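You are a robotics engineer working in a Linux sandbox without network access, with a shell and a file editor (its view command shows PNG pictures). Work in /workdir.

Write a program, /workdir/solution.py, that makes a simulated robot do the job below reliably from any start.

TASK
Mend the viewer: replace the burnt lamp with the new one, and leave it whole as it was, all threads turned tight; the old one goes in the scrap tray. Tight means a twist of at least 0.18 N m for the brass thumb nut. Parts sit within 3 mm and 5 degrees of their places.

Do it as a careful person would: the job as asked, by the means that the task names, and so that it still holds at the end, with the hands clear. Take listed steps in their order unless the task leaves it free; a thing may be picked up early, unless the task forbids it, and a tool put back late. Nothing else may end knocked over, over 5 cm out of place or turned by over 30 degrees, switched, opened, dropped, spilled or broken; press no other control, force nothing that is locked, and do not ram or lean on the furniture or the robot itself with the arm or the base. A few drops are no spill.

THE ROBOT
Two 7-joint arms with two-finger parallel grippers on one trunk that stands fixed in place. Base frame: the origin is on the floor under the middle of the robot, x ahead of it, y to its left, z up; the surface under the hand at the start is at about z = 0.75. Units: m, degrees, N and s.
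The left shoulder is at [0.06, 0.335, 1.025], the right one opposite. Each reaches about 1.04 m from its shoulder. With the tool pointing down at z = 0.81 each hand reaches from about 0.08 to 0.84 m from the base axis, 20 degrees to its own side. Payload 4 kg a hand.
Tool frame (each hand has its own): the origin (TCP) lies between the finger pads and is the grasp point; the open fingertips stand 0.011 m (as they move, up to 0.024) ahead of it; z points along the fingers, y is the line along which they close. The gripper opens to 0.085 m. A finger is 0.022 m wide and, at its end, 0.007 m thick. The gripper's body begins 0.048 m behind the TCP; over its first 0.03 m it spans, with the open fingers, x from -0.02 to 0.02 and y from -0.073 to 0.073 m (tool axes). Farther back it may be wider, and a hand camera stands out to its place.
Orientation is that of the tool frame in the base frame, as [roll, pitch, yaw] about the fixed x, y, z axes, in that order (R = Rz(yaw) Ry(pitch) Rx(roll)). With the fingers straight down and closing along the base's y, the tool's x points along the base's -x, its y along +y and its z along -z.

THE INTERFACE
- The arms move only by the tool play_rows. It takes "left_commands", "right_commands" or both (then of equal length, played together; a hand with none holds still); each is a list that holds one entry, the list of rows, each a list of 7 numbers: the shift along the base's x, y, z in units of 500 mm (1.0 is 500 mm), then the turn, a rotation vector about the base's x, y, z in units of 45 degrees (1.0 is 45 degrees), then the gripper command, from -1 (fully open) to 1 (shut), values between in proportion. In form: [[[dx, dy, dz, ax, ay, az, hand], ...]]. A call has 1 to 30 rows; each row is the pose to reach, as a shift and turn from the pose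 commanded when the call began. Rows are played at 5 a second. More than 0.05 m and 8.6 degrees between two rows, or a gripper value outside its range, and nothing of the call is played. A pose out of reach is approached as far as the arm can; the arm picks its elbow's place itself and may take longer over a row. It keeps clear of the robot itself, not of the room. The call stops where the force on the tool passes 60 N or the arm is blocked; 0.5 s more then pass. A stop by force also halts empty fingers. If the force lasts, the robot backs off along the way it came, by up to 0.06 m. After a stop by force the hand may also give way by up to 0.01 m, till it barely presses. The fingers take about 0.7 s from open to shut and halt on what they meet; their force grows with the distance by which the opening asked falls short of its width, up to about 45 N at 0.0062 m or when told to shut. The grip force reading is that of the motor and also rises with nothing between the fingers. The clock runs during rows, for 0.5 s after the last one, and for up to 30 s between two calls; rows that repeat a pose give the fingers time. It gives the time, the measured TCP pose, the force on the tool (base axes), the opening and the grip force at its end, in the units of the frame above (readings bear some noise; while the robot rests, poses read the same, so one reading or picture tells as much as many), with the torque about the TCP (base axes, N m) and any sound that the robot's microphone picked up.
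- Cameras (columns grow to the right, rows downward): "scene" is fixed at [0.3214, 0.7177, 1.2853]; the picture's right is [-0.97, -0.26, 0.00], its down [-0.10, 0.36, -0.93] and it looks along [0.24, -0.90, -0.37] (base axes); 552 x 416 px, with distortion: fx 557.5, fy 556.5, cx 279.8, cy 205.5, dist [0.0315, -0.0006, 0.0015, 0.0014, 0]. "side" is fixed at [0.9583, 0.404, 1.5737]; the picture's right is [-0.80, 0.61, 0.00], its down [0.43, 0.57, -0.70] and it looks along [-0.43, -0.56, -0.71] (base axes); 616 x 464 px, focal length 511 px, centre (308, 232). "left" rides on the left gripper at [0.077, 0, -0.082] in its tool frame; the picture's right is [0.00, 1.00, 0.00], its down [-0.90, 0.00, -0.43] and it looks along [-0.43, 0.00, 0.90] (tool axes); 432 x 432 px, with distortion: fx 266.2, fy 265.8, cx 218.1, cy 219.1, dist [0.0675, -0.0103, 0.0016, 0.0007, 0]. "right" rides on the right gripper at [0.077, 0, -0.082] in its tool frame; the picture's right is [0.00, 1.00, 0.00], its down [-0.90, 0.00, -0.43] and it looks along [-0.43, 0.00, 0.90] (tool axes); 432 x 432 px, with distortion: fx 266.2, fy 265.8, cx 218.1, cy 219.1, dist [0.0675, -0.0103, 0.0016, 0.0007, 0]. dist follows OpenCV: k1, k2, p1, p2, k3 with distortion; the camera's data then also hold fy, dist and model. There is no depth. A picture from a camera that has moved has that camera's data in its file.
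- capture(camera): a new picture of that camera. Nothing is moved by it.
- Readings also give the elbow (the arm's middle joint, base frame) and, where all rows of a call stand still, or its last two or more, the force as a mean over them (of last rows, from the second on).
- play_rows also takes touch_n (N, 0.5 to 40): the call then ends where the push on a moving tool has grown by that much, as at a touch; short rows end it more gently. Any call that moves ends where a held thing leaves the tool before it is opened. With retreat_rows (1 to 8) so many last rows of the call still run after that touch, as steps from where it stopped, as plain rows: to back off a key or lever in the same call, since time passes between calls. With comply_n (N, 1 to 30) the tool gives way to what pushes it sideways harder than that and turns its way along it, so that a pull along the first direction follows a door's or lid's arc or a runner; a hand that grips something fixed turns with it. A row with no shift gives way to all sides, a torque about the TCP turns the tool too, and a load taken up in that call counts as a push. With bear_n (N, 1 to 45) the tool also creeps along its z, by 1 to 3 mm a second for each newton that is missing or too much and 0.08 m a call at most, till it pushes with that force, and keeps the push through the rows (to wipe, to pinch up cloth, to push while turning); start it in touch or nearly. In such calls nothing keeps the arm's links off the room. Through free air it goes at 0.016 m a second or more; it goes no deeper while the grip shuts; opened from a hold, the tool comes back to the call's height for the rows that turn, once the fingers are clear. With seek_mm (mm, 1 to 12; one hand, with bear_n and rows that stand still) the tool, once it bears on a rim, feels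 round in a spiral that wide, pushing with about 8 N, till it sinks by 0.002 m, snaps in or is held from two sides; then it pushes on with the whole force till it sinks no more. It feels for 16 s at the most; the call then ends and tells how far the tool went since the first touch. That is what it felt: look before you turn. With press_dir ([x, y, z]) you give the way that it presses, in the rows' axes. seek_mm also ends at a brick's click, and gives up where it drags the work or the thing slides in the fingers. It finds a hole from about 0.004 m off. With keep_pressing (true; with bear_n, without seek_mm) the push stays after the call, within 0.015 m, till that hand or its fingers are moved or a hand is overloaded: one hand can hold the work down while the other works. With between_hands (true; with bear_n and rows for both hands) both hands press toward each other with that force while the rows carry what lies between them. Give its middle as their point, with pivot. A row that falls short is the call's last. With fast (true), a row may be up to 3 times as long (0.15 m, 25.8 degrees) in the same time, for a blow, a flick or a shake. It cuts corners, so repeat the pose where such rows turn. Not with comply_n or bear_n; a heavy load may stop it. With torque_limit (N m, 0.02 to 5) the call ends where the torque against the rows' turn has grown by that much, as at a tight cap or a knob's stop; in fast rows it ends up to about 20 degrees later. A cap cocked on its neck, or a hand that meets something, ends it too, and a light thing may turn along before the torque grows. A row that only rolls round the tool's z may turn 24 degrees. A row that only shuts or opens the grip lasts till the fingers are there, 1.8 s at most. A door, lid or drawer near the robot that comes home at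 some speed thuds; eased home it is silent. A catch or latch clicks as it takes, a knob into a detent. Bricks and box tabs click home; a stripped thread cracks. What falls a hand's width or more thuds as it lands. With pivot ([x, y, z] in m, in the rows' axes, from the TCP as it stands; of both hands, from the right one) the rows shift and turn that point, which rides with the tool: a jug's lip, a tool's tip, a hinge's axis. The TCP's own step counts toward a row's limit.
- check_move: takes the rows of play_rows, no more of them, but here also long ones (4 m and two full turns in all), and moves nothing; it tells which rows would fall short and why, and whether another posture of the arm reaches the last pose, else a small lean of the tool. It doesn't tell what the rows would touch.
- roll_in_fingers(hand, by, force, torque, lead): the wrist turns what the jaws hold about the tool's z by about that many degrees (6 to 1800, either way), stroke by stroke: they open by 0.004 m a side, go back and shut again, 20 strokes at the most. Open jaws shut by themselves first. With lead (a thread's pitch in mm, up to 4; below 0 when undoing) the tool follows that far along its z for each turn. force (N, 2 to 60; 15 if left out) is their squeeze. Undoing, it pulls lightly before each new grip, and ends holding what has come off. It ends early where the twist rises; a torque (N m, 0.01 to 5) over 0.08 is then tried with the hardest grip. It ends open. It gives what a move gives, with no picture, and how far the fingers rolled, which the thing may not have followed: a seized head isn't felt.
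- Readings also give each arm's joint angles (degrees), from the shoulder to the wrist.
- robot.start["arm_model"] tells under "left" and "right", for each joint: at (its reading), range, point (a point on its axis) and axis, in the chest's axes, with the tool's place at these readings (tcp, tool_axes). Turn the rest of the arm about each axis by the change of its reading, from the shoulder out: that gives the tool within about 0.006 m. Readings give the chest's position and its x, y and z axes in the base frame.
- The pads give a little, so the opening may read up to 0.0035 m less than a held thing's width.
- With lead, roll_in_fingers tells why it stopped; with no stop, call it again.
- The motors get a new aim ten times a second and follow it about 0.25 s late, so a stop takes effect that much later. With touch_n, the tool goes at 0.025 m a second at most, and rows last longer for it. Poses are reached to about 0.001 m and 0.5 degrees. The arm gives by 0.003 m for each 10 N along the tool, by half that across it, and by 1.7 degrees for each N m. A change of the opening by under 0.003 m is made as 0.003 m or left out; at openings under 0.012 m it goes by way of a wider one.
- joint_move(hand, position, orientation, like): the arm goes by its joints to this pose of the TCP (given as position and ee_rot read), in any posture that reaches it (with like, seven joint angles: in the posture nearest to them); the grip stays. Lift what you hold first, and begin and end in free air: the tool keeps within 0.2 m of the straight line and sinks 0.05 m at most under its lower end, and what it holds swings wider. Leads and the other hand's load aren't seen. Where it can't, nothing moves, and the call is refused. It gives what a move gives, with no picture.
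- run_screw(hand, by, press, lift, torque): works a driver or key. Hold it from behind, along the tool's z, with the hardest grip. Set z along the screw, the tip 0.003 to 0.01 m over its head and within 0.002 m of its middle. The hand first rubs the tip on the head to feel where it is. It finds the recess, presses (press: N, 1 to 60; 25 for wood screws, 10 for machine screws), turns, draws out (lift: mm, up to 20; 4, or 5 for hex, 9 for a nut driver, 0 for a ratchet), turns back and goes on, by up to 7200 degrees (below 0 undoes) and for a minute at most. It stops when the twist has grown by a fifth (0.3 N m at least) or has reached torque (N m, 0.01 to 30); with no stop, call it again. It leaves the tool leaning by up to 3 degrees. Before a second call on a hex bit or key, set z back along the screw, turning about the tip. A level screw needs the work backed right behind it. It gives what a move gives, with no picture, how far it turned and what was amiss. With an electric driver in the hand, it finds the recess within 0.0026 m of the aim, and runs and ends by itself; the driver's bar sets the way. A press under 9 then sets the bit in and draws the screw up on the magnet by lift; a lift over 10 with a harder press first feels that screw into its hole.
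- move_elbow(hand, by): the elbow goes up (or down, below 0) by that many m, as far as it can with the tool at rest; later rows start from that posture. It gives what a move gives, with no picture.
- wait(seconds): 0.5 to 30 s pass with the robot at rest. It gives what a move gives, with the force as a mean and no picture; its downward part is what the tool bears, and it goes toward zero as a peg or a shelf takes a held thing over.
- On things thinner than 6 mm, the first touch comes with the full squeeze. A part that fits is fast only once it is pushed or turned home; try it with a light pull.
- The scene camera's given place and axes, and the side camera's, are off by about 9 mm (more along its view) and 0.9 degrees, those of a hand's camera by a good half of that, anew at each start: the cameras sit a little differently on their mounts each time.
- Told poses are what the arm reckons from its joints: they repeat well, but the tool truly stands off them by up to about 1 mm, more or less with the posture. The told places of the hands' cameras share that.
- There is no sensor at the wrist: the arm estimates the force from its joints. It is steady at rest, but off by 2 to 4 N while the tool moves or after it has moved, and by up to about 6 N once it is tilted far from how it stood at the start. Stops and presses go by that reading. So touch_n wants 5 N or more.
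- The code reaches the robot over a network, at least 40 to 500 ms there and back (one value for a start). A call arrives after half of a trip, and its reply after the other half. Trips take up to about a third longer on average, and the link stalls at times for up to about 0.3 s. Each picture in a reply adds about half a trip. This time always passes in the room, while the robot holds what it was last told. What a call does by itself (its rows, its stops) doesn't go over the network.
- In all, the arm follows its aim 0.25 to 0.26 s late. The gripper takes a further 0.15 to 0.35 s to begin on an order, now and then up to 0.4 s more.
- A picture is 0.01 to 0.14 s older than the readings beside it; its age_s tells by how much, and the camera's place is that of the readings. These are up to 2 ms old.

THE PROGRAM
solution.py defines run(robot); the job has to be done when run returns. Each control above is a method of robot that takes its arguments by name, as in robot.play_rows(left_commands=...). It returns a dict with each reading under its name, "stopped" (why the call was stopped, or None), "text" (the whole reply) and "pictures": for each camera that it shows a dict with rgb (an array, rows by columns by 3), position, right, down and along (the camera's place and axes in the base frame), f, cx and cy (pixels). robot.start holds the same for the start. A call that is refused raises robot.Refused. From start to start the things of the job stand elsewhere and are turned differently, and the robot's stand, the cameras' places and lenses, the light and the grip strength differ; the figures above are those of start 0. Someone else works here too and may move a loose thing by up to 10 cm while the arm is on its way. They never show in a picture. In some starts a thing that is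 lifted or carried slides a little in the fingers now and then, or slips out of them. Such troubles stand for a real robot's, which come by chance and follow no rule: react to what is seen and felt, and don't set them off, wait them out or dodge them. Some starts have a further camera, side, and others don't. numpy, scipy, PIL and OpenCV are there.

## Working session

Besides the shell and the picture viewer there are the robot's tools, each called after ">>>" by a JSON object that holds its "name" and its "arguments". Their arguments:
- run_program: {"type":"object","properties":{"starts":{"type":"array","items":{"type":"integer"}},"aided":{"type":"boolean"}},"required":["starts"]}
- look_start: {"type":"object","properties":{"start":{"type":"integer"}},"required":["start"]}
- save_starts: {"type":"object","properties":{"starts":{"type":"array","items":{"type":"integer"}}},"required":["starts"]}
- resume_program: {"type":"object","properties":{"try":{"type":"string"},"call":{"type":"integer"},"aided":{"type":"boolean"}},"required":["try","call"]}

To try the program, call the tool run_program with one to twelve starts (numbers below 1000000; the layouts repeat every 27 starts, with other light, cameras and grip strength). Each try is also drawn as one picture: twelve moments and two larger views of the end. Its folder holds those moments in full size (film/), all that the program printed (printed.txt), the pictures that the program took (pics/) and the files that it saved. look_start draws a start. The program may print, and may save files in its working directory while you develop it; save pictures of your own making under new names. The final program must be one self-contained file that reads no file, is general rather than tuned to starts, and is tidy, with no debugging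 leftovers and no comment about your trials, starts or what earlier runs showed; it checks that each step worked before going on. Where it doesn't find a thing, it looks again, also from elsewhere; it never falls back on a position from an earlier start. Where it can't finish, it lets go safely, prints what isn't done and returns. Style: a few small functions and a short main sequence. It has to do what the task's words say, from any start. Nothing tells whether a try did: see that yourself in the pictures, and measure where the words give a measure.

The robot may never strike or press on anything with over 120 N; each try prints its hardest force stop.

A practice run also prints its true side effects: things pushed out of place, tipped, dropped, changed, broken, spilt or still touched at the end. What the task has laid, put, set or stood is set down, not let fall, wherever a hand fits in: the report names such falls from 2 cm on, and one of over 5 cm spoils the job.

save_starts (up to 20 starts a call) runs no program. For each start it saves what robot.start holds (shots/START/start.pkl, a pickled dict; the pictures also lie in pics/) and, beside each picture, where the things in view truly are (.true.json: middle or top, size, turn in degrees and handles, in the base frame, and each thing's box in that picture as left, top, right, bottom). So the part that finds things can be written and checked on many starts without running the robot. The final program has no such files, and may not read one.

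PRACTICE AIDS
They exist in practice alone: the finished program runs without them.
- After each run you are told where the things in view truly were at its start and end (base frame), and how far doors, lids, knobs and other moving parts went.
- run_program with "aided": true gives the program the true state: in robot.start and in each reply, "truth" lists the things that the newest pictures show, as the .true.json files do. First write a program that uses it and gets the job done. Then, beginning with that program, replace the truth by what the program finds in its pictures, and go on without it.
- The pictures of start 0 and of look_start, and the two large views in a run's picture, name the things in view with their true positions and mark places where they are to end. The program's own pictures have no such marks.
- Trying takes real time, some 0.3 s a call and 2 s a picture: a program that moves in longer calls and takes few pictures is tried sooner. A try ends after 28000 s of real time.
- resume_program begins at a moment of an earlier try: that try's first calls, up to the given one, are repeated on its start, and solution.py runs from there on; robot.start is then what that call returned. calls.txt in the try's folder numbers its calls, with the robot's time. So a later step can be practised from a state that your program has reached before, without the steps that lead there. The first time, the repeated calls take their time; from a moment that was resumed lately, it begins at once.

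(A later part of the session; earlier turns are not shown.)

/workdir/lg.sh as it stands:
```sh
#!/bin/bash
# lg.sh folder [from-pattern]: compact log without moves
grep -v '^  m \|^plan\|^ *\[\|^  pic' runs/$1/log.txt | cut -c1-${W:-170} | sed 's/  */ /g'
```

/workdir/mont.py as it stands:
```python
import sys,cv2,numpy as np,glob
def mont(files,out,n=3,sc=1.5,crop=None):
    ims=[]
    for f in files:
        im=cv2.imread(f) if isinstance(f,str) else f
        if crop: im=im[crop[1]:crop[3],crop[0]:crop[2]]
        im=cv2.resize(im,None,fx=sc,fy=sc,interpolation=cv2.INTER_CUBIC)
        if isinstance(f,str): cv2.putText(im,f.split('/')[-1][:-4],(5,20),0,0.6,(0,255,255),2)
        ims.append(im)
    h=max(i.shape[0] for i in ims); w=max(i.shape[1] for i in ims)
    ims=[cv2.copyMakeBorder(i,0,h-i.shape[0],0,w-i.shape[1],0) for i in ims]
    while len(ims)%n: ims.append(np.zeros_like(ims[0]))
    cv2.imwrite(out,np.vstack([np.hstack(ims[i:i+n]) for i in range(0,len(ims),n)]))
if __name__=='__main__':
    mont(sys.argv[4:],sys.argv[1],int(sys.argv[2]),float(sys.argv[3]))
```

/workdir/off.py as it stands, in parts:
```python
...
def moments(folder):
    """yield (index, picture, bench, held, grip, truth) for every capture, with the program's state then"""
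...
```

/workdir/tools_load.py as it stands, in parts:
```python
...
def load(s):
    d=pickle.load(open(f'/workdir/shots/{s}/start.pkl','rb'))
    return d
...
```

```bash
cd /workdir; grep -v '^plan\|^ *\[\|^  pic' runs/015_start72/log.txt | sed 's/  */ /g' | grep -n -B26 -A3 'arm was stopped' | cut -c1-260 | head -90
```

```text
574-FIT held bridge 0.00 [0.4707 0.0607 0.9212] tilt 0.0 moved [0. 0. 0.] err [-0.3 0.7 1.2] tilt 0 dyaw 0.0
575-FIT confirm base 0.50 [0.5592 0.0726 0.75 ] tilt 0.0 moved [-0.8 0.1 0. ] err [-0.8 0.6 -0.5] tilt 0 dyaw -0.2
576- m t1366.9 [0.56 0.0725 0.959 ] y117 l-0.0 e0.0 err [-0.6 0.7 0.9] r[-0. 0.1 0.2] F[ 1.2 -0.8 -3. ] gap 0.0341 
577- m t1367.8 [0.56 0.0725 0.959 ] y117 l-0.0 e0.0 err [-0.6 0.7 0.9] r[-0. 0.1 0.2] F[ 1.1 -0.8 -3. ] gap 0.0341 
578- m t1369.1 [0.56 0.0725 0.947 ] y117 l-0.0 e0.0 err [-0.3 0.5 0.7] r[-0. 0.1 0.3] F[ 1.1 -0.9 -2.3] gap 0.0341 {'touch_n': 10} 
579-hold bridge 118 zero 0.65 best 0.65 [0. 0.]
580-FIT held bridge 0.00 [0.5596 0.073 0.9017] tilt 0.1 moved [0. 0. 0.] err [-0.3 1. 0.7] tilt 0 dyaw 0.1
581- m t1370.3 [0.56 0.0725 0.947 ] y117 l-0.0 e0.0 err [-0.4 0.2 0.7] r[-0. 0.1 0.2] F[ 1. -0.8 -2.3] gap 0.0341 
582- m t1371.3 [0.56 0.0725 0.941 ] y117 l-0.0 e0.0 err [-0.8 0.7 0.6] r[-0. 0.1 0.3] F[ 1.3 -0.6 -2.4] gap 0.0341 {'touch_n': 10} 
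583- m t1373.2 [0.56 0.0725 0.932 ] y117 l-0.0 e0.0 err [-0.8 0.5 0.7] r[-0. 0.1 0.2] F[ 0.8 -0.6 -1.8] gap 0.0341 {'touch_n': 7} 
584-hold bridge 118 zero 0.65 best 0.65 [0. 0.]
585-FIT held bridge 0.00 [0.5591 0.073 0.8867] tilt 0.1 moved [0. 0. 0.] err [-0.8 1. 0.7] tilt 0 dyaw 0.0
586- m t1375.0 [0.56 0.0725 0.916 ] y117 l-0.0 e0.0 err [-0.8 0.6 0.6] r[-0. 0.1 0.3] F[ 1.6 -0.8 -1.6] gap 0.0341 {'touch_n': 10} 
587-hold bridge 118 zero 0.73 best 0.73 [0. 0.]
588-FIT held bridge 0.00 [0.5591 0.0731 0.8706] tilt 0.1 moved [0. 0. 0.] err [-0.8 0.1 0.6] tilt 0 dyaw 0.1
589- m t1376.6 [0.56 0.0725 0.916 ] y117 l-0.0 e0.0 err [-0.7 0.5 0.8] r[-0. 0.1 0.3] F[ 1.3 -0.6 0.9] gap 0.0484 
590- m t1377.7 [0.56 0.0725 0.976 ] y117 l-0.0 e0.0 err [-0.9 0.4 0.4] r[-0.2 0.1 0.3] F[ 0.8 -0.8 -0.2] gap 0.0852 
591-FIT confirm bridge 0.57 [0.5597 0.0728 0.87 ] tilt 0.0 moved [0. 0. 0.] err [-0.3 0.8 0. ] tilt 0 dyaw 0.0
592-== nut into its place
593- m t1380.5 [ 0.5097 -0.095 0.8579] y121 l0.0 e0.0 err [-1.1 0.9 0.2] r[0.2 0. 0.4] F[ 0.5 -0.4 -0.9] gap 0.0852 
594-FIT confirm nut 0.79 [ 0.51 -0.0945 0.75 ] tilt 0.0 moved [0.2 0.4 0. ] err [-0. 0.5 0.5] tilt 0 dyaw 0.0
595- m t1382.3 [ 0.51 -0.0945 0.8579] y121 l0.0 e0.0 err [-0.5 0.4 1. ] r[-0. 0. 0.3] F[ 0.6 -0.5 -1.1] gap 0.0439 
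596- m t1387.0 [ 0.51 -0.0945 0.76 ] y121 l0.0 e0.0 err [-0.9 0.4 0.5] r[-0. 0. 0.3] F[ 1. -0.7 1.1] gap 0.0439 {'touch_n': 10} 
597- m t1389.1 [ 0.51 -0.0945 0.76 ] y121 l0.0 e0.0 err [-0.8 0.3 0.8] r[-0. 0. 0.3] F[ 0.9 -0.5 1.3] gap 0.0293 
598- m t1390.7 [ 0.51 -0.0945 0.782 ] y121 l0.0 e0.0 err [-0.9 0.1 1. ] r[-0. 0. 0.3] F[ 0.5 -0.4 -0.6] gap 0.0293 
599- m t1393.8 [0.5915 0.0101 0.931 ] y119 l-0.0 e0.0 err [-8.1 -7.7 -6.7] r[-0.1 0.4 0.7] F[-0.1 -0.6 -0.4] gap 0.0293 left hand out of reach, approached as far as the arm can: row 12 (row 12: joint 7 at its end (1 is at the shoulder); short by 0.013 m and 1.
600:!! mishap the arm was stopped
601- m t1397.2 [ 0.5401 -0.1101 0.782 ] y120 l-0.0 e0.0 err [ 0.4 0.3 -1.2] r[ 0.1 -0.2 -0.1] F[0.5 0.9 0.3] gap 0.0293 
602-hold nut 69 zero 0.93 best 0.93 [0. 0.]
603-FIT held nut 0.00 [ 0.5406 -0.1098 0.7708] tilt 0.2 moved [0. 0. 0.] err [-0.4 1.2 0.3] tilt 0 dyaw 0.0
--
655- m t1502.9 [0.5926 0.0089 0.8964] y120 l0.0 e0.0 err [-0.4 9.4 -0.7] r[1. 0.1 0.4] F[ 0.3 -0.1 0.1] gap 0.0439 
656- m t1506.9 [0.5915 0.0101 0.8954] y284 l0.0 e0.0 err [-0.2 9.1 -1.4] r[-1.2 -0.2 0.2] F[ 0.2 -0.2 -0.5] gap 0.0439 
657- m t1508.4 [0.5915 0.0101 0.8954] y284 l0.0 e0.0 err [-2.1 8.5 -0.5] r[-1.2 0. 0. ] F[-3.3 -0.1 0.5] gap 0.0289 
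658- m t1513.4 [0.5915 0.0101 0.8945] y14 l0.0 e0.0 err [0.5 0.4 2.3] r[ -0.3 0.1 105.4] F[ 9.3 -20.6 1.5] gap 0.0289 left hand out of reach, approached as far as the arm can: row 8 (row 8: joint 7 at its end (1 is at the shoulder); short by 0.002 m and 16.0 d
659- m t1514.9 [0.592 0.0104 0.8968] y119 l0.0 e0.0 err [-0.4 11.7 -4. ] r[1.1 0.6 0.5] F[-0.6 0.9 -0.3] gap 0.0439 
660- m t1518.9 [0.5915 0.0101 0.8949] y284 l0.0 e0.0 err [-0.7 10.4 -3.7] r[-1.2 -0.2 0.7] F[-0.6 0.1 -0.2] gap 0.0439 
661- m t1520.7 [0.5915 0.0101 0.8949] y284 l0.0 e0.0 err [-2.6 9.8 -3.2] r[-1.2 0. 0.5] F[-3. 0.6 1.2] gap 0.0296 
662- m t1525.4 [0.5915 0.0101 0.8939] y14 l0.0 e0.0 err [ 0.5 3.1 -2.9] r[ 0.1 -0. 105.4] F[ 8.2 -17.2 -0.5] gap 0.0289 left hand out of reach, approached as far as the arm can: row 8 (row 8: joint 7 at its end (1 is at the shoulder); short by 0.001 m and 15.0
663- m t1527.2 [0.592 0.0132 0.891 ] y119 l0.0 e0.0 err [-1.4 8.7 -0.9] r[1.1 0.4 0.4] F[ 0.3 -0.5 0.6] gap 0.0439 
664- m t1531.3 [0.5915 0.0101 0.8943] y284 l0.0 e0.0 err [-1.3 8.8 -1.5] r[-1.2 -0.4 0.2] F[0.3 0.8 1.1] gap 0.0439 
665- m t1533.2 [0.5915 0.0101 0.8943] y284 l0.0 e0.0 err [-1.7 8.7 -1. ] r[-1.2 -0.4 0.2] F[-1.8 0.7 1.3] gap 0.0296 
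666- m t1538.1 [0.5915 0.0101 0.8933] y14 l0.0 e0.0 err [-0.2 3.5 -0.7] r[ 0.2 -0.1 105.3] F[ 8.9 -13.7 0.2] gap 0.0296 left hand out of reach, approached as far as the arm can: row 8 (row 8: joint 7 at its end (1 is at the shoulder); short by 0.002 m and 16.0
667- m t1539.9 [0.5913 0.0136 0.8927] y119 l0.0 e0.0 err [-1.2 7.7 -1. ] r[0.8 0.8 0.5] F[0.4 0.4 0.6] gap 0.0445 
668- m t1543.9 [0.5915 0.0101 0.8937] y284 l0.0 e0.0 err [-1.1 6.9 -1. ] r[-1. -0.5 0.5] F[ 0.8 -0.1 0.3] gap 0.0445 
669- m t1545.9 [0.5915 0.0101 0.8937] y284 l0.0 e0.0 err [-1.8 6.8 -0.7] r[-1. -0.4 0.4] F[-2.2 -0.3 0.8] gap 0.0293 
670- m t1550.5 [0.5915 0.0101 0.8928] y14 l0.0 e0.0 err [-1. 4.7 -0.2] r[ 1. -0.4 105.6] F[ 1.6 -4.9 0.8] gap 0.0293 left hand out of reach, approached as far as the arm can: row 8 (row 8: joint 7 at its end (1 is at the shoulder); short by 0.001 m and 15.0 de
671- m t1552.0 [0.5904 0.015 0.8926] y119 l0.0 e0.0 err [ 0. 2.9 -1.2] r[0. 0.4 0.2] F[0.4 0.5 0.2] gap 0.0439 
672- m t1556.2 [0.5915 0.0101 0.8931] y284 l0.0 e0.0 err [ 0.1 2.6 -0.9] r[-0.1 -0.2 0.3] F[-0.1 0.1 0.3] gap 0.0439 
673- m t1558.1 [0.5915 0.0101 0.8931] y284 l0.0 e0.0 err [-0.6 2.5 -1.1] r[-0.2 -0.1 0.2] F[-2.2 0.2 0.7] gap 0.0300 
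674- m t1563.0 [0.5915 0.0101 0.8922] y14 l0.0 e0.0 err [-2.4 8.1 -0.7] r[ 1.1 -0.4 105.7] F[-12.2 7. 2.6] gap 0.0300 left hand out of reach, approached as far as the arm can: row 8 (row 8: joint 7 at its end (1 is at the shoulder); short by 0.001 m and 15.0 d
675- m t1564.5 [0.5889 0.0184 0.8915] y119 l0.0 e0.0 err [ 2.5 -3.7 0.1] r[-0.7 -0.3 -0.1] F[ 0.5 -0.5 0.3] gap 0.0445 
676- m t1568.6 [0.5915 0.0101 0.8926] y284 l0.0 e0.0 err [ 2.5 -4.2 -0.4] r[0.7 0.1 0. ] F[ 0.6 -0.4 1.3] gap 0.0445 
677- m t1570.5 [0.5915 0.0101 0.8926] y284 l0.0 e0.0 err [ 1. -4.5 0. ] r[ 0.7 0.2 -0.1] F[-1.6 -0.5 1.6] gap 0.0300 
678- m t1575.0 [0.5915 0.0101 0.892 ] y118 l0.0 e0.0 err [ 0.3 3. -0.3] r[ 0. -0.1 1.3] F[-9.1 12. 0.8] gap 0.0296 
679- m t1576.6 [0.5915 0.0101 0.892 ] y118 l0.0 e0.0 err [ 0.3 3.1 -0.2] r[ 0. -0.1 1.3] F[ 0.1 -1.1 -0.5] gap 0.0432 
680- m t1578.3 [0.5915 0.0101 0.952 ] y118 l0.0 e0.0 err [ 1.9 -1.1 -39.6] r[-0.8 -0.1 1.3] F[-0.5 -0.1 0.3] gap 0.0848 left hand out of reach, approached as far as the arm can: row 1 (row 1: joint 7 at its end (1 is at the shoulder); short by 0.01 m and 0.0 d
681:!! mishap the arm was stopped
682-== nut into its place
683- m t1582.0 [0.4944 0.2498 0.82 ] y139 l0.0 e0.0 err [-1. -0.1 -0.6] r[ 0.1 -0.2 0. ] F[ 1.2 -0.6 0.2] gap 0.0848 
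684-FIT confirm nut 0.77 [0.494 0.2497 0.75 ] tilt 0.0 moved [-0.4 -0.1 0. ] err [-1. 0.7 0.5] tilt 0 dyaw 0.0
```

```bash
cd /workdir; cat off.py | head -40; cat > t15.py <<'E'
import pickle,sys,numpy as np
np.set_printoptions(suppress=True,precision=3,linewidth=200)
def calls(run):
    out=[]
    with open(f'runs/{run}/calls.pkl','rb') as f:
        while True:
            try: out.append(pickle.load(f))
            except EOFError: return out
if __name__=='__main__':
    cs=calls(sys.argv[1]); a,b,st=map(float,sys.argv[2:5]); last=-99
    if len(sys.argv)>5:
        for j in cs[0][2]['arm_model']['left']['joints'] if 'joints' in cs[0][2]['arm_model']['left'] else [cs[0][2]['arm_model']['left']]: print(j)
    for n,kw,r in cs:
        if 'left_position' in r and a<=r['t']<=b and r['t']>last+st:
            last=r['t']; print('%.0f'%r['t'],np.array(r['left_position']),np.round(r['left_ee_rot']),np.round(r['left_joint angles']),np.array(r['left_elbow']))
E
python3 t15.py 015_start72 900 1520 14 1
```

```text
"""offline helpers"""
import json,cv2,numpy as np,glob,os,re
from mont import mont
G={'note':lambda *a:None,'note_move':lambda *a:None}
def loadsrc(names=None):
    src=''.join(open(f).read() for f in sorted(glob.glob('/workdir/src/[a-y]_*.py')))
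    exec(compile(src,'src','exec'),G); return G
loadsrc(); globals().update(G)
np.set_printoptions(suppress=True,precision=4,linewidth=200)
NOM=None
def shot(path):
    d=json.load(open(path[:-4]+'.json')); d['rgb']=cv2.imread(path)[...,::-1].copy(); return d
def tool_of(d):
    cam=frame(d['position'],Rot.from_matrix(np.column_stack([d['right'],d['down'],d['along']])))
    a=np.arctan2(0.077,0.16); m=np.column_stack([[0,1,0],[-np.cos(a),0,-np.sin(a)],[-np.sin(a),0,np.cos(a)]])
    return cam@np.linalg.inv(frame([0.077,0,-0.082],Rot.from_matrix(m)))
def pic(path,gap,mount):
    d=shot(path); p=Picture(d,tool_of(d),gap,mount); p.rgb=d['rgb']; return p
def draw(p,group,others=(),sc=2,crop=None,hand=False):
    im=cv2.resize(p.rgb[...,::-1],None,fx=sc,fy=sc,interpolation=cv2.INTER_CUBIC)
    im=(255*(im/255.)**0.75).astype(np.uint8)
    pts,_=p.edges(list(group),list(others)); px=(p.project(pts)+0.5)*sc-0.5
    for q in px: cv2.circle(im,tuple(int(v*16) for v in q),16,(0,0,255),-1,cv2.LINE_AA,4)
    if hand:
        for s in p.hand.solids:
            for q in (p.project(carry(p.hand.pose,s.edges(np.array([1,0,0.]))[0]))+0.5)*sc: cv2.circle(im,tuple(int(v) for v in q),1,(255,0,255),-1)
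    if crop:
        c=px.mean(0).astype(int) if len(px) else np.array(im.shape[:2])//2; im=cv2.getRectSubPix(im,(crop,crop),tuple(map(float,c)))
    return im
def viewer(x,y,yaw,names=('diffuser','plate','sleeve','bridge','nut')):
    b=Thing('base',pose=frame([x,y,TABLE],spin(yaw))); g=[b]
    for n,s in [('burnt lamp',(0,0,.022)),('diffuser',(0,0,.022)),('plate',(0,0,.058)),('sleeve',(.07,0,.07)),('sleeve',(-.07,0,.07)),('bridge',(0,0,.12)),('nut',(.07,0,.132)),('nut',(-.07,0,.132))]:
        if n in names: t=Thing(n,s); t.pose=b.pose@t.seat; g.append(t)
    return g

import pickle
def calls(folder):
    out=[]
    with open(folder+'/calls.pkl','rb') as f:
        while True:
{'at': [-7.78, 12.99, -37.54, 82.46, 7.87, 87.17, 150.51], 'range': [[-175.0, 175.0], [-126.0, 126.0], [-175.0, 175.0], [2.0, 145.0], [-175.0, 175.0], [-117.0, 117.0], [-175.0, 175.0]], 'point': [[0.06, 0.33, -0.1284], [0.0593, 0.3353, 0.0], [0.1053, 0.348, 0.205], [0.149, 0.3489, 0.4109], [0.3273, 0.2411, 0.4016], [0.4193, 0.1889, 0.3964], [0.4193, 0.1887, 0.229]], 'axis': [[0.0, 0.0, -1.0], [-0.1353, 0.9908, 0.0], [0.2226, 0.0304, 0.9744], [0.481, 0.866, -0.1369], [0.8699, -0.4908, -0.0487], [0.4914, 0.8709, -0.0002], [0.0004, -0.0005, -1.0]], 'slides': [False, False, False, False, False, False, False], 'tcp': [0.4194, 0.1886, 0.0869], 'tool_axes': [[-1.0, -0.0011, -0.0004], [-0.0011, 1.0, -0.0005], [0.0004, -0.0005, -1.0]]}
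911 [0.442 0.152 0.898] [180.  -0.   1.] [ 70.  43.  75. 106. -45.  68.  19.] [0.167 0.061 1.33 ]
928 [ 0.418 -0.219  1.091] [180. -12. -28.] [ 77.  50.  67.  36. -46.  98. -13.] [0.143 0.014 1.29 ]
960 [0.451 0.155 0.899] [180.   0.   2.] [ 68.  43.  73. 104. -45.  68.  18.] [0.176 0.064 1.329]
974 [0.637 0.001 1.091] [180. -12. -15.] [ 47.  50.  64.  34. -47.  98.   0.] [0.29  0.098 1.291]
1004 [0.439 0.156 0.899] [180.   0.   1.] [ 70.  41.  73. 106. -43.  67.  18.] [0.167 0.069 1.337]
1020 [0.467 0.161 1.094] [180. -12. -12.] [ 84.  23.  87.  91. -27.  77.  16.] [0.09  0.161 1.409]
1040 [0.538 0.22  1.093] [180. -12.  -7.] [ 61.  28.  78.  82. -32.  80.  22.] [0.168 0.154 1.392]
1066 [0.442 0.153 0.9  ] [180.   0.  13.] [ 70.  42.  74. 106. -45.  68.   7.] [0.168 0.064 1.333]
1081 [ 0.418 -0.218  1.092] [-180.  -12.  -28.] [ 76.  49.  63.  35. -42.  98. -14.] [0.147 0.019 1.295]
1102 [0.451 0.156 0.901] [180.  -0.  14.] [ 68.  41.  72. 105. -43.  67.   5.] [0.175 0.072 1.337]
1118 [ 0.635 -0.216  1.09 ] [172. -29. -19.] [ 55.  56.  58.  23. -49.  80. -14.] [0.267 0.045 1.255]
1137 [0.438 0.156 0.901] [179.   0.  13.] [ 69.  39.  71. 107. -42.  65.   4.] [0.165 0.081 1.348]
1153 [0.463 0.162 1.093] [180. -12. -11.] [ 72.  11.  59.  92. -10.  70.  -1.] [0.095 0.249 1.436]
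1173 [0.537 0.22  1.093] [180. -12.  -6.] [ 54.  22.  60.  82. -22.  76.  12.] [0.161 0.205 1.414]
1201 [0.444 0.16  0.901] [180.   0. -44.] [ 56.  30.  47. 105. -26.  57.  47.] [0.185 0.157 1.387]
1216 [0.417 0.001 1.093] [180. -12. -21.] [ 91.  25.  71.  82. -24.  77.  -0.] [0.068 0.146 1.403]
1241 [0.45  0.157 0.901] [180.   0. -45.] [ 61.  33.  56. 104. -32.  60.  52.] [0.183 0.128 1.373]
1258 [ 0.634 -0.215  1.091] [172. -29. -19.] [ 56.  56.  57.  24. -48.  79. -14.] [0.264 0.046 1.259]
1278 [0.438 0.156 0.901] [180.   0. -45.] [ 64.  34.  59. 106. -34.  60.  54.] [0.172 0.12  1.372]
1293 [0.415 0.145 0.781] [180. -20.  14.] [ 81.  49.  62. 131. -82.  27.  27.] [0.119 0.013 1.296]
1309 [0.655 0.266 1.094] [180. -12.  -3.] [ 34.  41.  66.  57. -42.  90.  20.] [0.296 0.181 1.34 ]
1330 [0.589 0.266 0.84 ] [180. -45.  -0.] [  48.   47.   53.  133. -145.   39.  122.] [0.272 0.105 1.31 ]
1346 [0.621 0.29  0.81 ] [180.  47.  60.] [ -28.   85.  -68.   39. -154.  -98.  112.] [0.426 0.534 1.068]
1360 [0.614 0.279 0.829] [180.   0. -30.] [ -25.   66.  -70.   78. -118.  -77.  164.] [0.401 0.502 1.202]
1375 [0.559 0.073 0.927] [180.   0. -63.] [  -3.   71.  -96.   70. -106. -102.  173.] [0.455 0.361 1.166]
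1389 [ 0.509 -0.094  0.777] [180.   0. -58.] [ 17.  83. -87.  64. -97. -90. 157.] [0.462 0.217 1.079]
1404 [ 0.541 -0.11   0.835] [-180.   -0.  -60.] [ 22.  82. -95.  51. -93. -99. 167.] [0.451 0.187 1.09 ]
1418 [0.592 0.01  0.95 ] [-180.    0.  -16.] [  10.   71.  -94.   50. -103. -106.  134.] [0.451 0.276 1.17 ]
1433 [0.591 0.011 0.913] [-180.    0.  103.] [  13.   57.  -49.   55. -140.  -82.   25.] [0.401 0.259 1.26 ]
1447 [0.592 0.011 0.914] [180.   0. 104.] [  13.   56.  -48.   55. -141.  -82.   25.] [0.399 0.257 1.263]
1464 [0.592 0.009 0.913] [180.   0. -60.] [   9.   77. -101.   54.  -94. -107.  175.] [0.465 0.281 1.127]
1482 [0.591 0.013 0.912] [180.   1. 103.] [  12.   56.  -49.   57. -141.  -81.   25.] [0.399 0.263 1.265]
1497 [0.586 0.016 0.912] [-179.    1.  104.] [  12.   56.  -49.   57. -142.  -81.   25.] [0.399 0.267 1.266]
1513 [0.592 0.011 0.913] [-180.   -0.  -61.] [   9.   78. -105.   55.  -91. -108.  176.] [0.468 0.282 1.116]
```

```bash
cd /workdir; sed -n 40,80p off.py; cat t13.py; for s in 69 70 73; do grep -n 'pic \|no room\|FIT close' runs/015_start$s/log.txt | grep -B3 'no room' | head -12| cut -c1-150; echo; done
```

```text
        while True:
            try: out.append(pickle.load(f))
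            except EOFError: break
    return out
def decode(p):
    p=dict(p); p['rgb']=cv2.imdecode(np.frombuffer(p['rgb'],np.uint8),1); return p
def pose_of(r): return frame(r['left_position'], Rot.from_euler('xyz', r['left_ee_rot'], degrees=True))
def pictures_of(folder,mount,which=None):
    cs=calls(folder); last=cs[0][2]; out=[]; k=0
    for n,kw,r in cs:
        if 'left_position' in r: last=r
        if n=='capture':
            if which is None or k in which:
                s=decode(r['pictures']['left']); p=Picture(s,pose_of(last),last['left_finger_gap'],mount); p.rgb=s['rgb']; p.truth=r.get('truth'); out.append(p)
            k+=1
    return out
def true(truth,name): return [t for t in truth if t['name'].endswith(name)]

def moments(folder):
    """yield (index, picture, bench, held, grip, truth) for every capture, with the program's state then"""
    cs=calls(folder); last=cs[0][2]; k=-1
    for n,kw,r in cs:
        if 'left_position' in r: last=r
        if n!='capture': continue
        k+=1; st=r['state']
        def make(r=r,last=last,st=st):
            b=Bench(); b.mount[:]=st['mount']; b.free=np.unpackbits(st['free']).reshape(CELLS).astype(bool)
            for t,(pose,seated,lost,seat) in zip((b.base,b.tray,*b.parts),st['things']): t.pose,t.seated,t.lost,t.seat=pose,seated,lost,seat
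            s=decode(r['pictures']['left']); p=Picture(s,pose_of(last),last['left_finger_gap'],b.mount); p.rgb=s['rgb']; p.truth=r.get('truth'); p.tool=pose_of(last); p.gap=last['left_finger_gap']
            held=None if st['held'] is None else b.parts[st['held']]; grip=st['grip'] and Grip(*st['grip'])
            if held: held.pose=p.tool@grip.pose(held)
            return p,b,held,grip
        yield k,st,make
from off import *
import sys
run=sys.argv[1]; ks=[int(a) for a in sys.argv[3:]]; ims=[]
ms=list(moments('runs/'+run))
for k in ks:
    p,b,held,grip=ms[k][2]()
    th=[t for t in b.things() if t.name==sys.argv[2]]
    ims.append(draw(p,th,b.things(*th),1.3)); print(k,[(t['centre'],t['tilt'],t['yaw']) for t in true(p.truth or [],sys.argv[2].split()[-1]) if 'centre' in t])
mont(ims,'v/a.png',min(3,len(ims)),1.0)
263:  pic 39 call 202
265:  pic 40 call 204
266:FIT close diffuser 0.77 [0.5516 0.1779 0.777 ] tilt 90.0 moved [0. 0. 0.] err [ 1.1  1.2 -0. ] tilt 90 dyaw 0.0
269:!! mishap there is no room to take the diffuser
--
274:  pic 42 call 208
276:  pic 43 call 210
277:FIT close diffuser 0.87 [0.5367 0.2103 0.777 ] tilt 90.0 moved [0. 0. 0.] err [1.2 1.  0. ] tilt 90 dyaw 0.0
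280:!! mishap there is no room to take the diffuser
--
285:  pic 45 call 214
287:  pic 46 call 216

152:  pic 18 call 127
154:  pic 19 call 129
155:FIT close nut 0.79 [0.4887 0.1566 0.765 ] tilt 180.0 moved [0. 0. 0.] err [0.7 0.6 0.5] tilt 180 dyaw 0.0
158:!! mishap there is no room to take the nut
--
359:  pic 60 call 268
361:  pic 61 call 270
362:FIT close burnt lamp 0.53 [0.6927 0.2556 0.765 ] tilt 90.0 moved [0. 0. 0.] 
365:!! mishap there is no room to take the burnt lamp
--
370:  pic 63 call 274
372:  pic 64 call 276

670:  pic 146 call 489
671:FIT close plate 0.69 [0.5262 0.1376 0.75  ] tilt 0.0 moved [0. 0. 0.] err [-0.8  1.6  0. ] tilt 0 dyaw 0.2
675:  pic 147 call 491
678:!! mishap there is no room to take the plate
```

```bash
cd /workdir; cat > t16.py <<'E'
from off import *
import sys
ims=[]
for spec in sys.argv[1:]:
    run,name,ks=spec.split(':'); ms=list(moments('runs/'+run))
    for k in ks.split(','):
        p,b,held,grip=ms[int(k)][2](); im=cv2.resize(p.rgb[...,::-1],None,fx=1,fy=1); im=(255*(im/255.)**0.75).astype(np.uint8)
        if name: im=cv2.resize(im[110:330,106:326],(432,432),interpolation=cv2.INTER_CUBIC)
        ims.append(im)
mont(ims,'v/a.png',min(4,len(ims)),0.85)
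E
python3 t16.py 015_start69::39,40 015_start70:z:18,19 015_start70::60,61 015_start73::146,147; python3 -c "import mujoco" 2>&1 | tail -1
```

```text
(no output)
```

View /workdir/v/a.png

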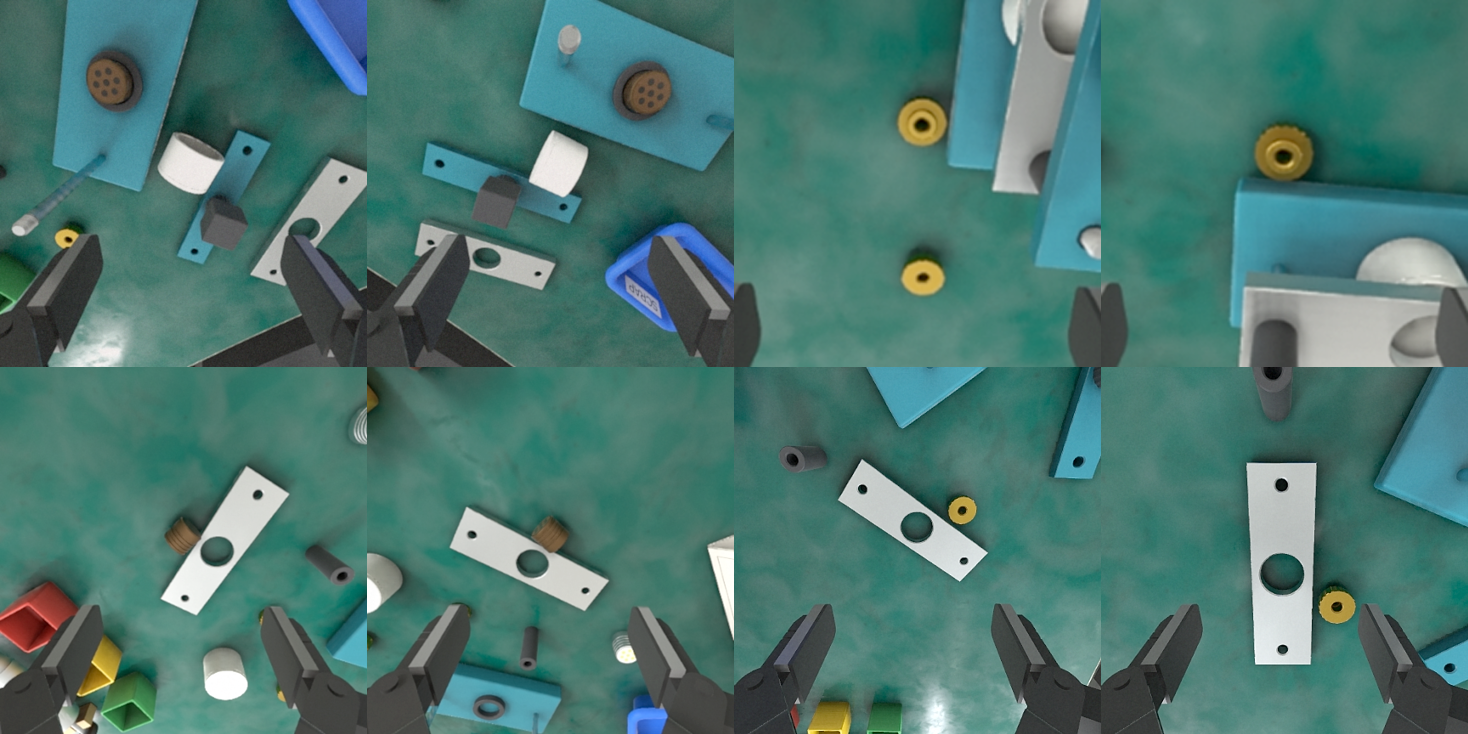

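```bash
cd /workdir; for s in 68 72; do grep 'tighten\|twist\|== nut tight' runs/015_start$s/log.txt | tr '\n' ';' | cut -c1-900; echo; done; ls runs/015_start68 runs/015_start68/film | head -30; cat runs/015_start68/printed.txt | tail -3; W=170 ./lg.sh 015_start73 | grep -v '^hold' | tail -22
```

```text
== nut tight;tighten 1 230;tighten 2 13;tighten 3 3;twist before [-0.14, 0.16, 0.12];twist after [-0.25, -0.05, 0.36];== nut tight;tighten 1 39;tighten 2 23;tighten 3 6;twist before [-0.24, -0.01, 0.1];twist after [0.11, -0.08, 0.17];

== nut tight;tighten 1 19;tighten 2 188;tighten 3 120;tighten 4 2;twist before [-0.63, -0.2, -0.06];twist after [-0.36, -0.23, 0.61];== nut tight;tighten 1 5;tighten 2 13;tighten 3 11;twist before [-0.45, -0.13, 0.23];twist after [-0.37, -0.18, 0.25];

runs/015_start68:
calls.pkl
calls.txt
film
film.png
log.txt
pics
printed.txt
solution.py

runs/015_start68/film:
00_0s.png
01_52s.png
02_95s.png
03_156s.png
04_224s.png
05_318s.png
06_448s.png
07_618s.png
08_809s.png
09_996s.png
10_1170s.png
11_1355s.png
Starting over: the diffuser is not where it should be.
Starting over: the nut is not where it should be.
Starting over: the nut is not where it should be.
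FIT confirm sleeve 0.70 [ 0.4135 -0.2171 0.76 ] tilt 90.0 moved [-0.3 0.7 0. ] err [-1. 1.2 0. ] tilt 90 dyaw 0.0
== sleeve aside
FIT confirm sleeve 0.74 [ 0.4135 -0.2172 0.76 ] tilt 90.0 moved [-0. -0.1 0. ] err [-0.9 1.2 0. ] tilt 90 dyaw 0.0
FIT held sleeve 0.00 [ 0.4138 -0.2177 0.7819] tilt 89.9 moved [0. 0. 0.] err [-0.6 0.8 -0.1] tilt 90 dyaw 0.0
FIT confirm sleeve 0.68 [ 0.4138 -0.2171 0.76 ] tilt 90.0 moved [0.1 0.2 0. ] err [-0.7 1.2 0. ] tilt 90 dyaw 0.0
== sleeve aside
FIT confirm sleeve 0.73 [ 0.4138 -0.2167 0.76 ] tilt 90.0 moved [0. 0.4 0. ] err [-0.7 1.5 0. ] tilt 90 dyaw 0.0
FIT held sleeve 0.00 [ 0.4139 -0.2181 0.7818] tilt 89.9 moved [0. 0. 0.] err [-0.5 1.4 0.8] tilt 90 dyaw 0.0
FIT confirm sleeve 0.70 [ 0.4137 -0.2167 0.76 ] tilt 90.0 moved [-0.1 1. 0. ] err [-0.9 1.4 0. ] tilt 90 dyaw 0.0
== sleeve aside
FIT confirm sleeve 0.75 [ 0.4134 -0.2166 0.76 ] tilt 90.0 moved [-0.3 0.1 0. ] err [-1.1 1.6 0. ] tilt 90 dyaw 0.0
FIT held sleeve 0.00 [ 0.4137 -0.2172 0.7825] tilt 89.9 moved [0. 0. 0.] err [-0.7 1.3 0.5] tilt 90 dyaw 0.0
FIT confirm sleeve 0.77 [ 0.4135 -0.2169 0.76 ] tilt 90.0 moved [0.2 0.3 0. ] err [-1. 1.5 0. ] tilt 90 dyaw 0.0
Traceback (most recent call last):
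 File "solution.py", line 1234, in run
 job.bring(*steps[0])
 ~~~~~~~~~^^^^^^^^^^^
 File "solution.py", line 1212, in bring
 raise Hopeless(f'the {part.name} could not be set {goal}')
<run_path>.Hopeless: the sleeve could not be set into its place

END t 1477.2
```

```bash
cd /workdir; cat > t17.py <<'E'
from t15 import *
for run in sys.argv[1:]:
    cs=calls(run); T=cs[-1][2]['t']; on=False
    first=[i for i,(n,kw,r) in enumerate(cs) if 'torque_limit' in kw][0]
    for n,kw,r in cs[first-1:]:
        if 'left_position' not in r: continue
        nuts=[(round(t['centre'][2],4),round(t['yaw'])) for t in r.get('truth') or [] if 'nut' in t['name']]
        print(n[:4],'L' if 'torque_limit' in kw else ' ',len(kw.get('left_commands',[[]])[0]),round(r['left_ee_rot'][2]),'%.4f'%r['left_finger_gap'],r['left_ft_torque'][2],list(r.get('pictures') or []),nuts,(r['stopped'] or '')[:50])
E
python3 t17.py 015_start68
```

```text
play   1 116 0.0296 0.09 [] [(0.89, -131), (0.89, 20)] 
play L 30 -64 0.0296 0.14 [] [(0.889, 49), (0.89, 20)] 
play L 15 -114 0.0296 0.0 [] [(0.889, -1), (0.89, 20)] stopped in row 9 (left hand): the torque grew by t
play   1 -114 0.0449 0.12 [] [(0.889, -1), (0.89, 20)] 
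play   14 116 0.0449 0.0 [] [(0.889, -1), (0.89, 20)] 
play   1 116 0.0299 0.0 [] [(0.889, -1), (0.89, 20)] 
play L 30 103 0.0287 -0.03 [] [(0.889, -3), (0.89, 20)] stopped in row 3 (left hand): the torque grew by t
play   2 103 0.0444 0.05 [] [(0.889, -3), (0.89, 20)] 
play   4 116 0.0444 0.11 [] [(0.889, -3), (0.89, 20)] 
play   1 116 0.0299 0.07 [] [(0.889, -3), (0.89, 20)] 
play L 30 113 0.0296 0.08 [] [(0.889, 0), (0.89, 20)] stopped in row 2 (left hand): the torque grew by t
wait   0 113 0.0296 0.12 [] [(0.889, 0), (0.89, 20)] 
play   5 84 0.0292 0.39 [] [(0.889, -20), (0.89, 21)] 
wait   0 83 0.0292 0.36 [] [(0.889, -20), (0.89, 21)] 
play   1 83 0.0432 0.1 [] [(0.889, -20), (0.89, 21)] 
play   1 83 0.0432 0.07 [] [(0.889, -20), (0.89, 21)] 
play   3 83 0.0852 0.1 [] [(0.889, -20), (0.89, 21)] 
play   7 29 0.0852 -0.03 [] [(0.889, -20), (0.89, 21)] 
play   1 29 0.0440 -0.06 [] [(0.889, -20), (0.89, 21)] 
play   12 29 0.0440 0.15 [] [(0.889, -20), (0.89, 21)] 
play   1 29 0.0296 0.12 [] [(0.889, -20), (0.89, 21)] 
play   1 29 0.0444 0.03 [] [(0.889, -20), (0.89, 21)] 
play   7 104 0.0444 0.12 [] [(0.889, -20), (0.89, 21)] 
play   1 104 0.0296 0.08 [] [(0.889, -20), (0.89, 21)] 
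play L 30 65 0.0292 0.06 [] [(0.889, -19), (0.89, -12)] stopped in row 8 (left hand): the torque grew by t
play   1 65 0.0440 0.08 [] [(0.889, -19), (0.89, -12)] 
play   5 104 0.0440 0.07 [] [(0.889, -19), (0.89, -12)] 
play   1 104 0.0299 0.05 [] [(0.889, -19), (0.89, -12)] 
play L 30 81 0.0287 0.11 [] [(0.889, -19), (0.89, -25)] stopped in row 5 (left hand): the torque grew by t
play   2 81 0.0440 0.12 [] [(0.889, -19), (0.89, -25)] 
play   5 104 0.0440 0.07 [] [(0.889, -19), (0.89, -25)] 
play   1 104 0.0296 0.03 [] [(0.889, -19), (0.89, -25)] 
play L 30 98 0.0292 0.02 [] [(0.889, -19), (0.89, -35)] stopped in row 3 (left hand): the torque grew by t
wait   0 98 0.0292 0.1 [] [(0.889, -19), (0.89, -35)] 
play   5 69 0.0292 0.33 [] [(0.889, -19), (0.89, -64)] 
wait   0 68 0.0292 0.17 [] [(0.889, -19), (0.89, -65)] 
play   1 68 0.0432 0.04 [] [(0.889, -19), (0.89, -65)] 
play   3 68 0.0848 0.07 [] [(0.889, -19), (0.89, -65)] 
play   1 68 0.0848 0.06 [] [(0.889, -19), (0.89, -65)] 
play   4 68 0.0848 0.0 [] [(0.889, -19), (0.89, -65)] 
```

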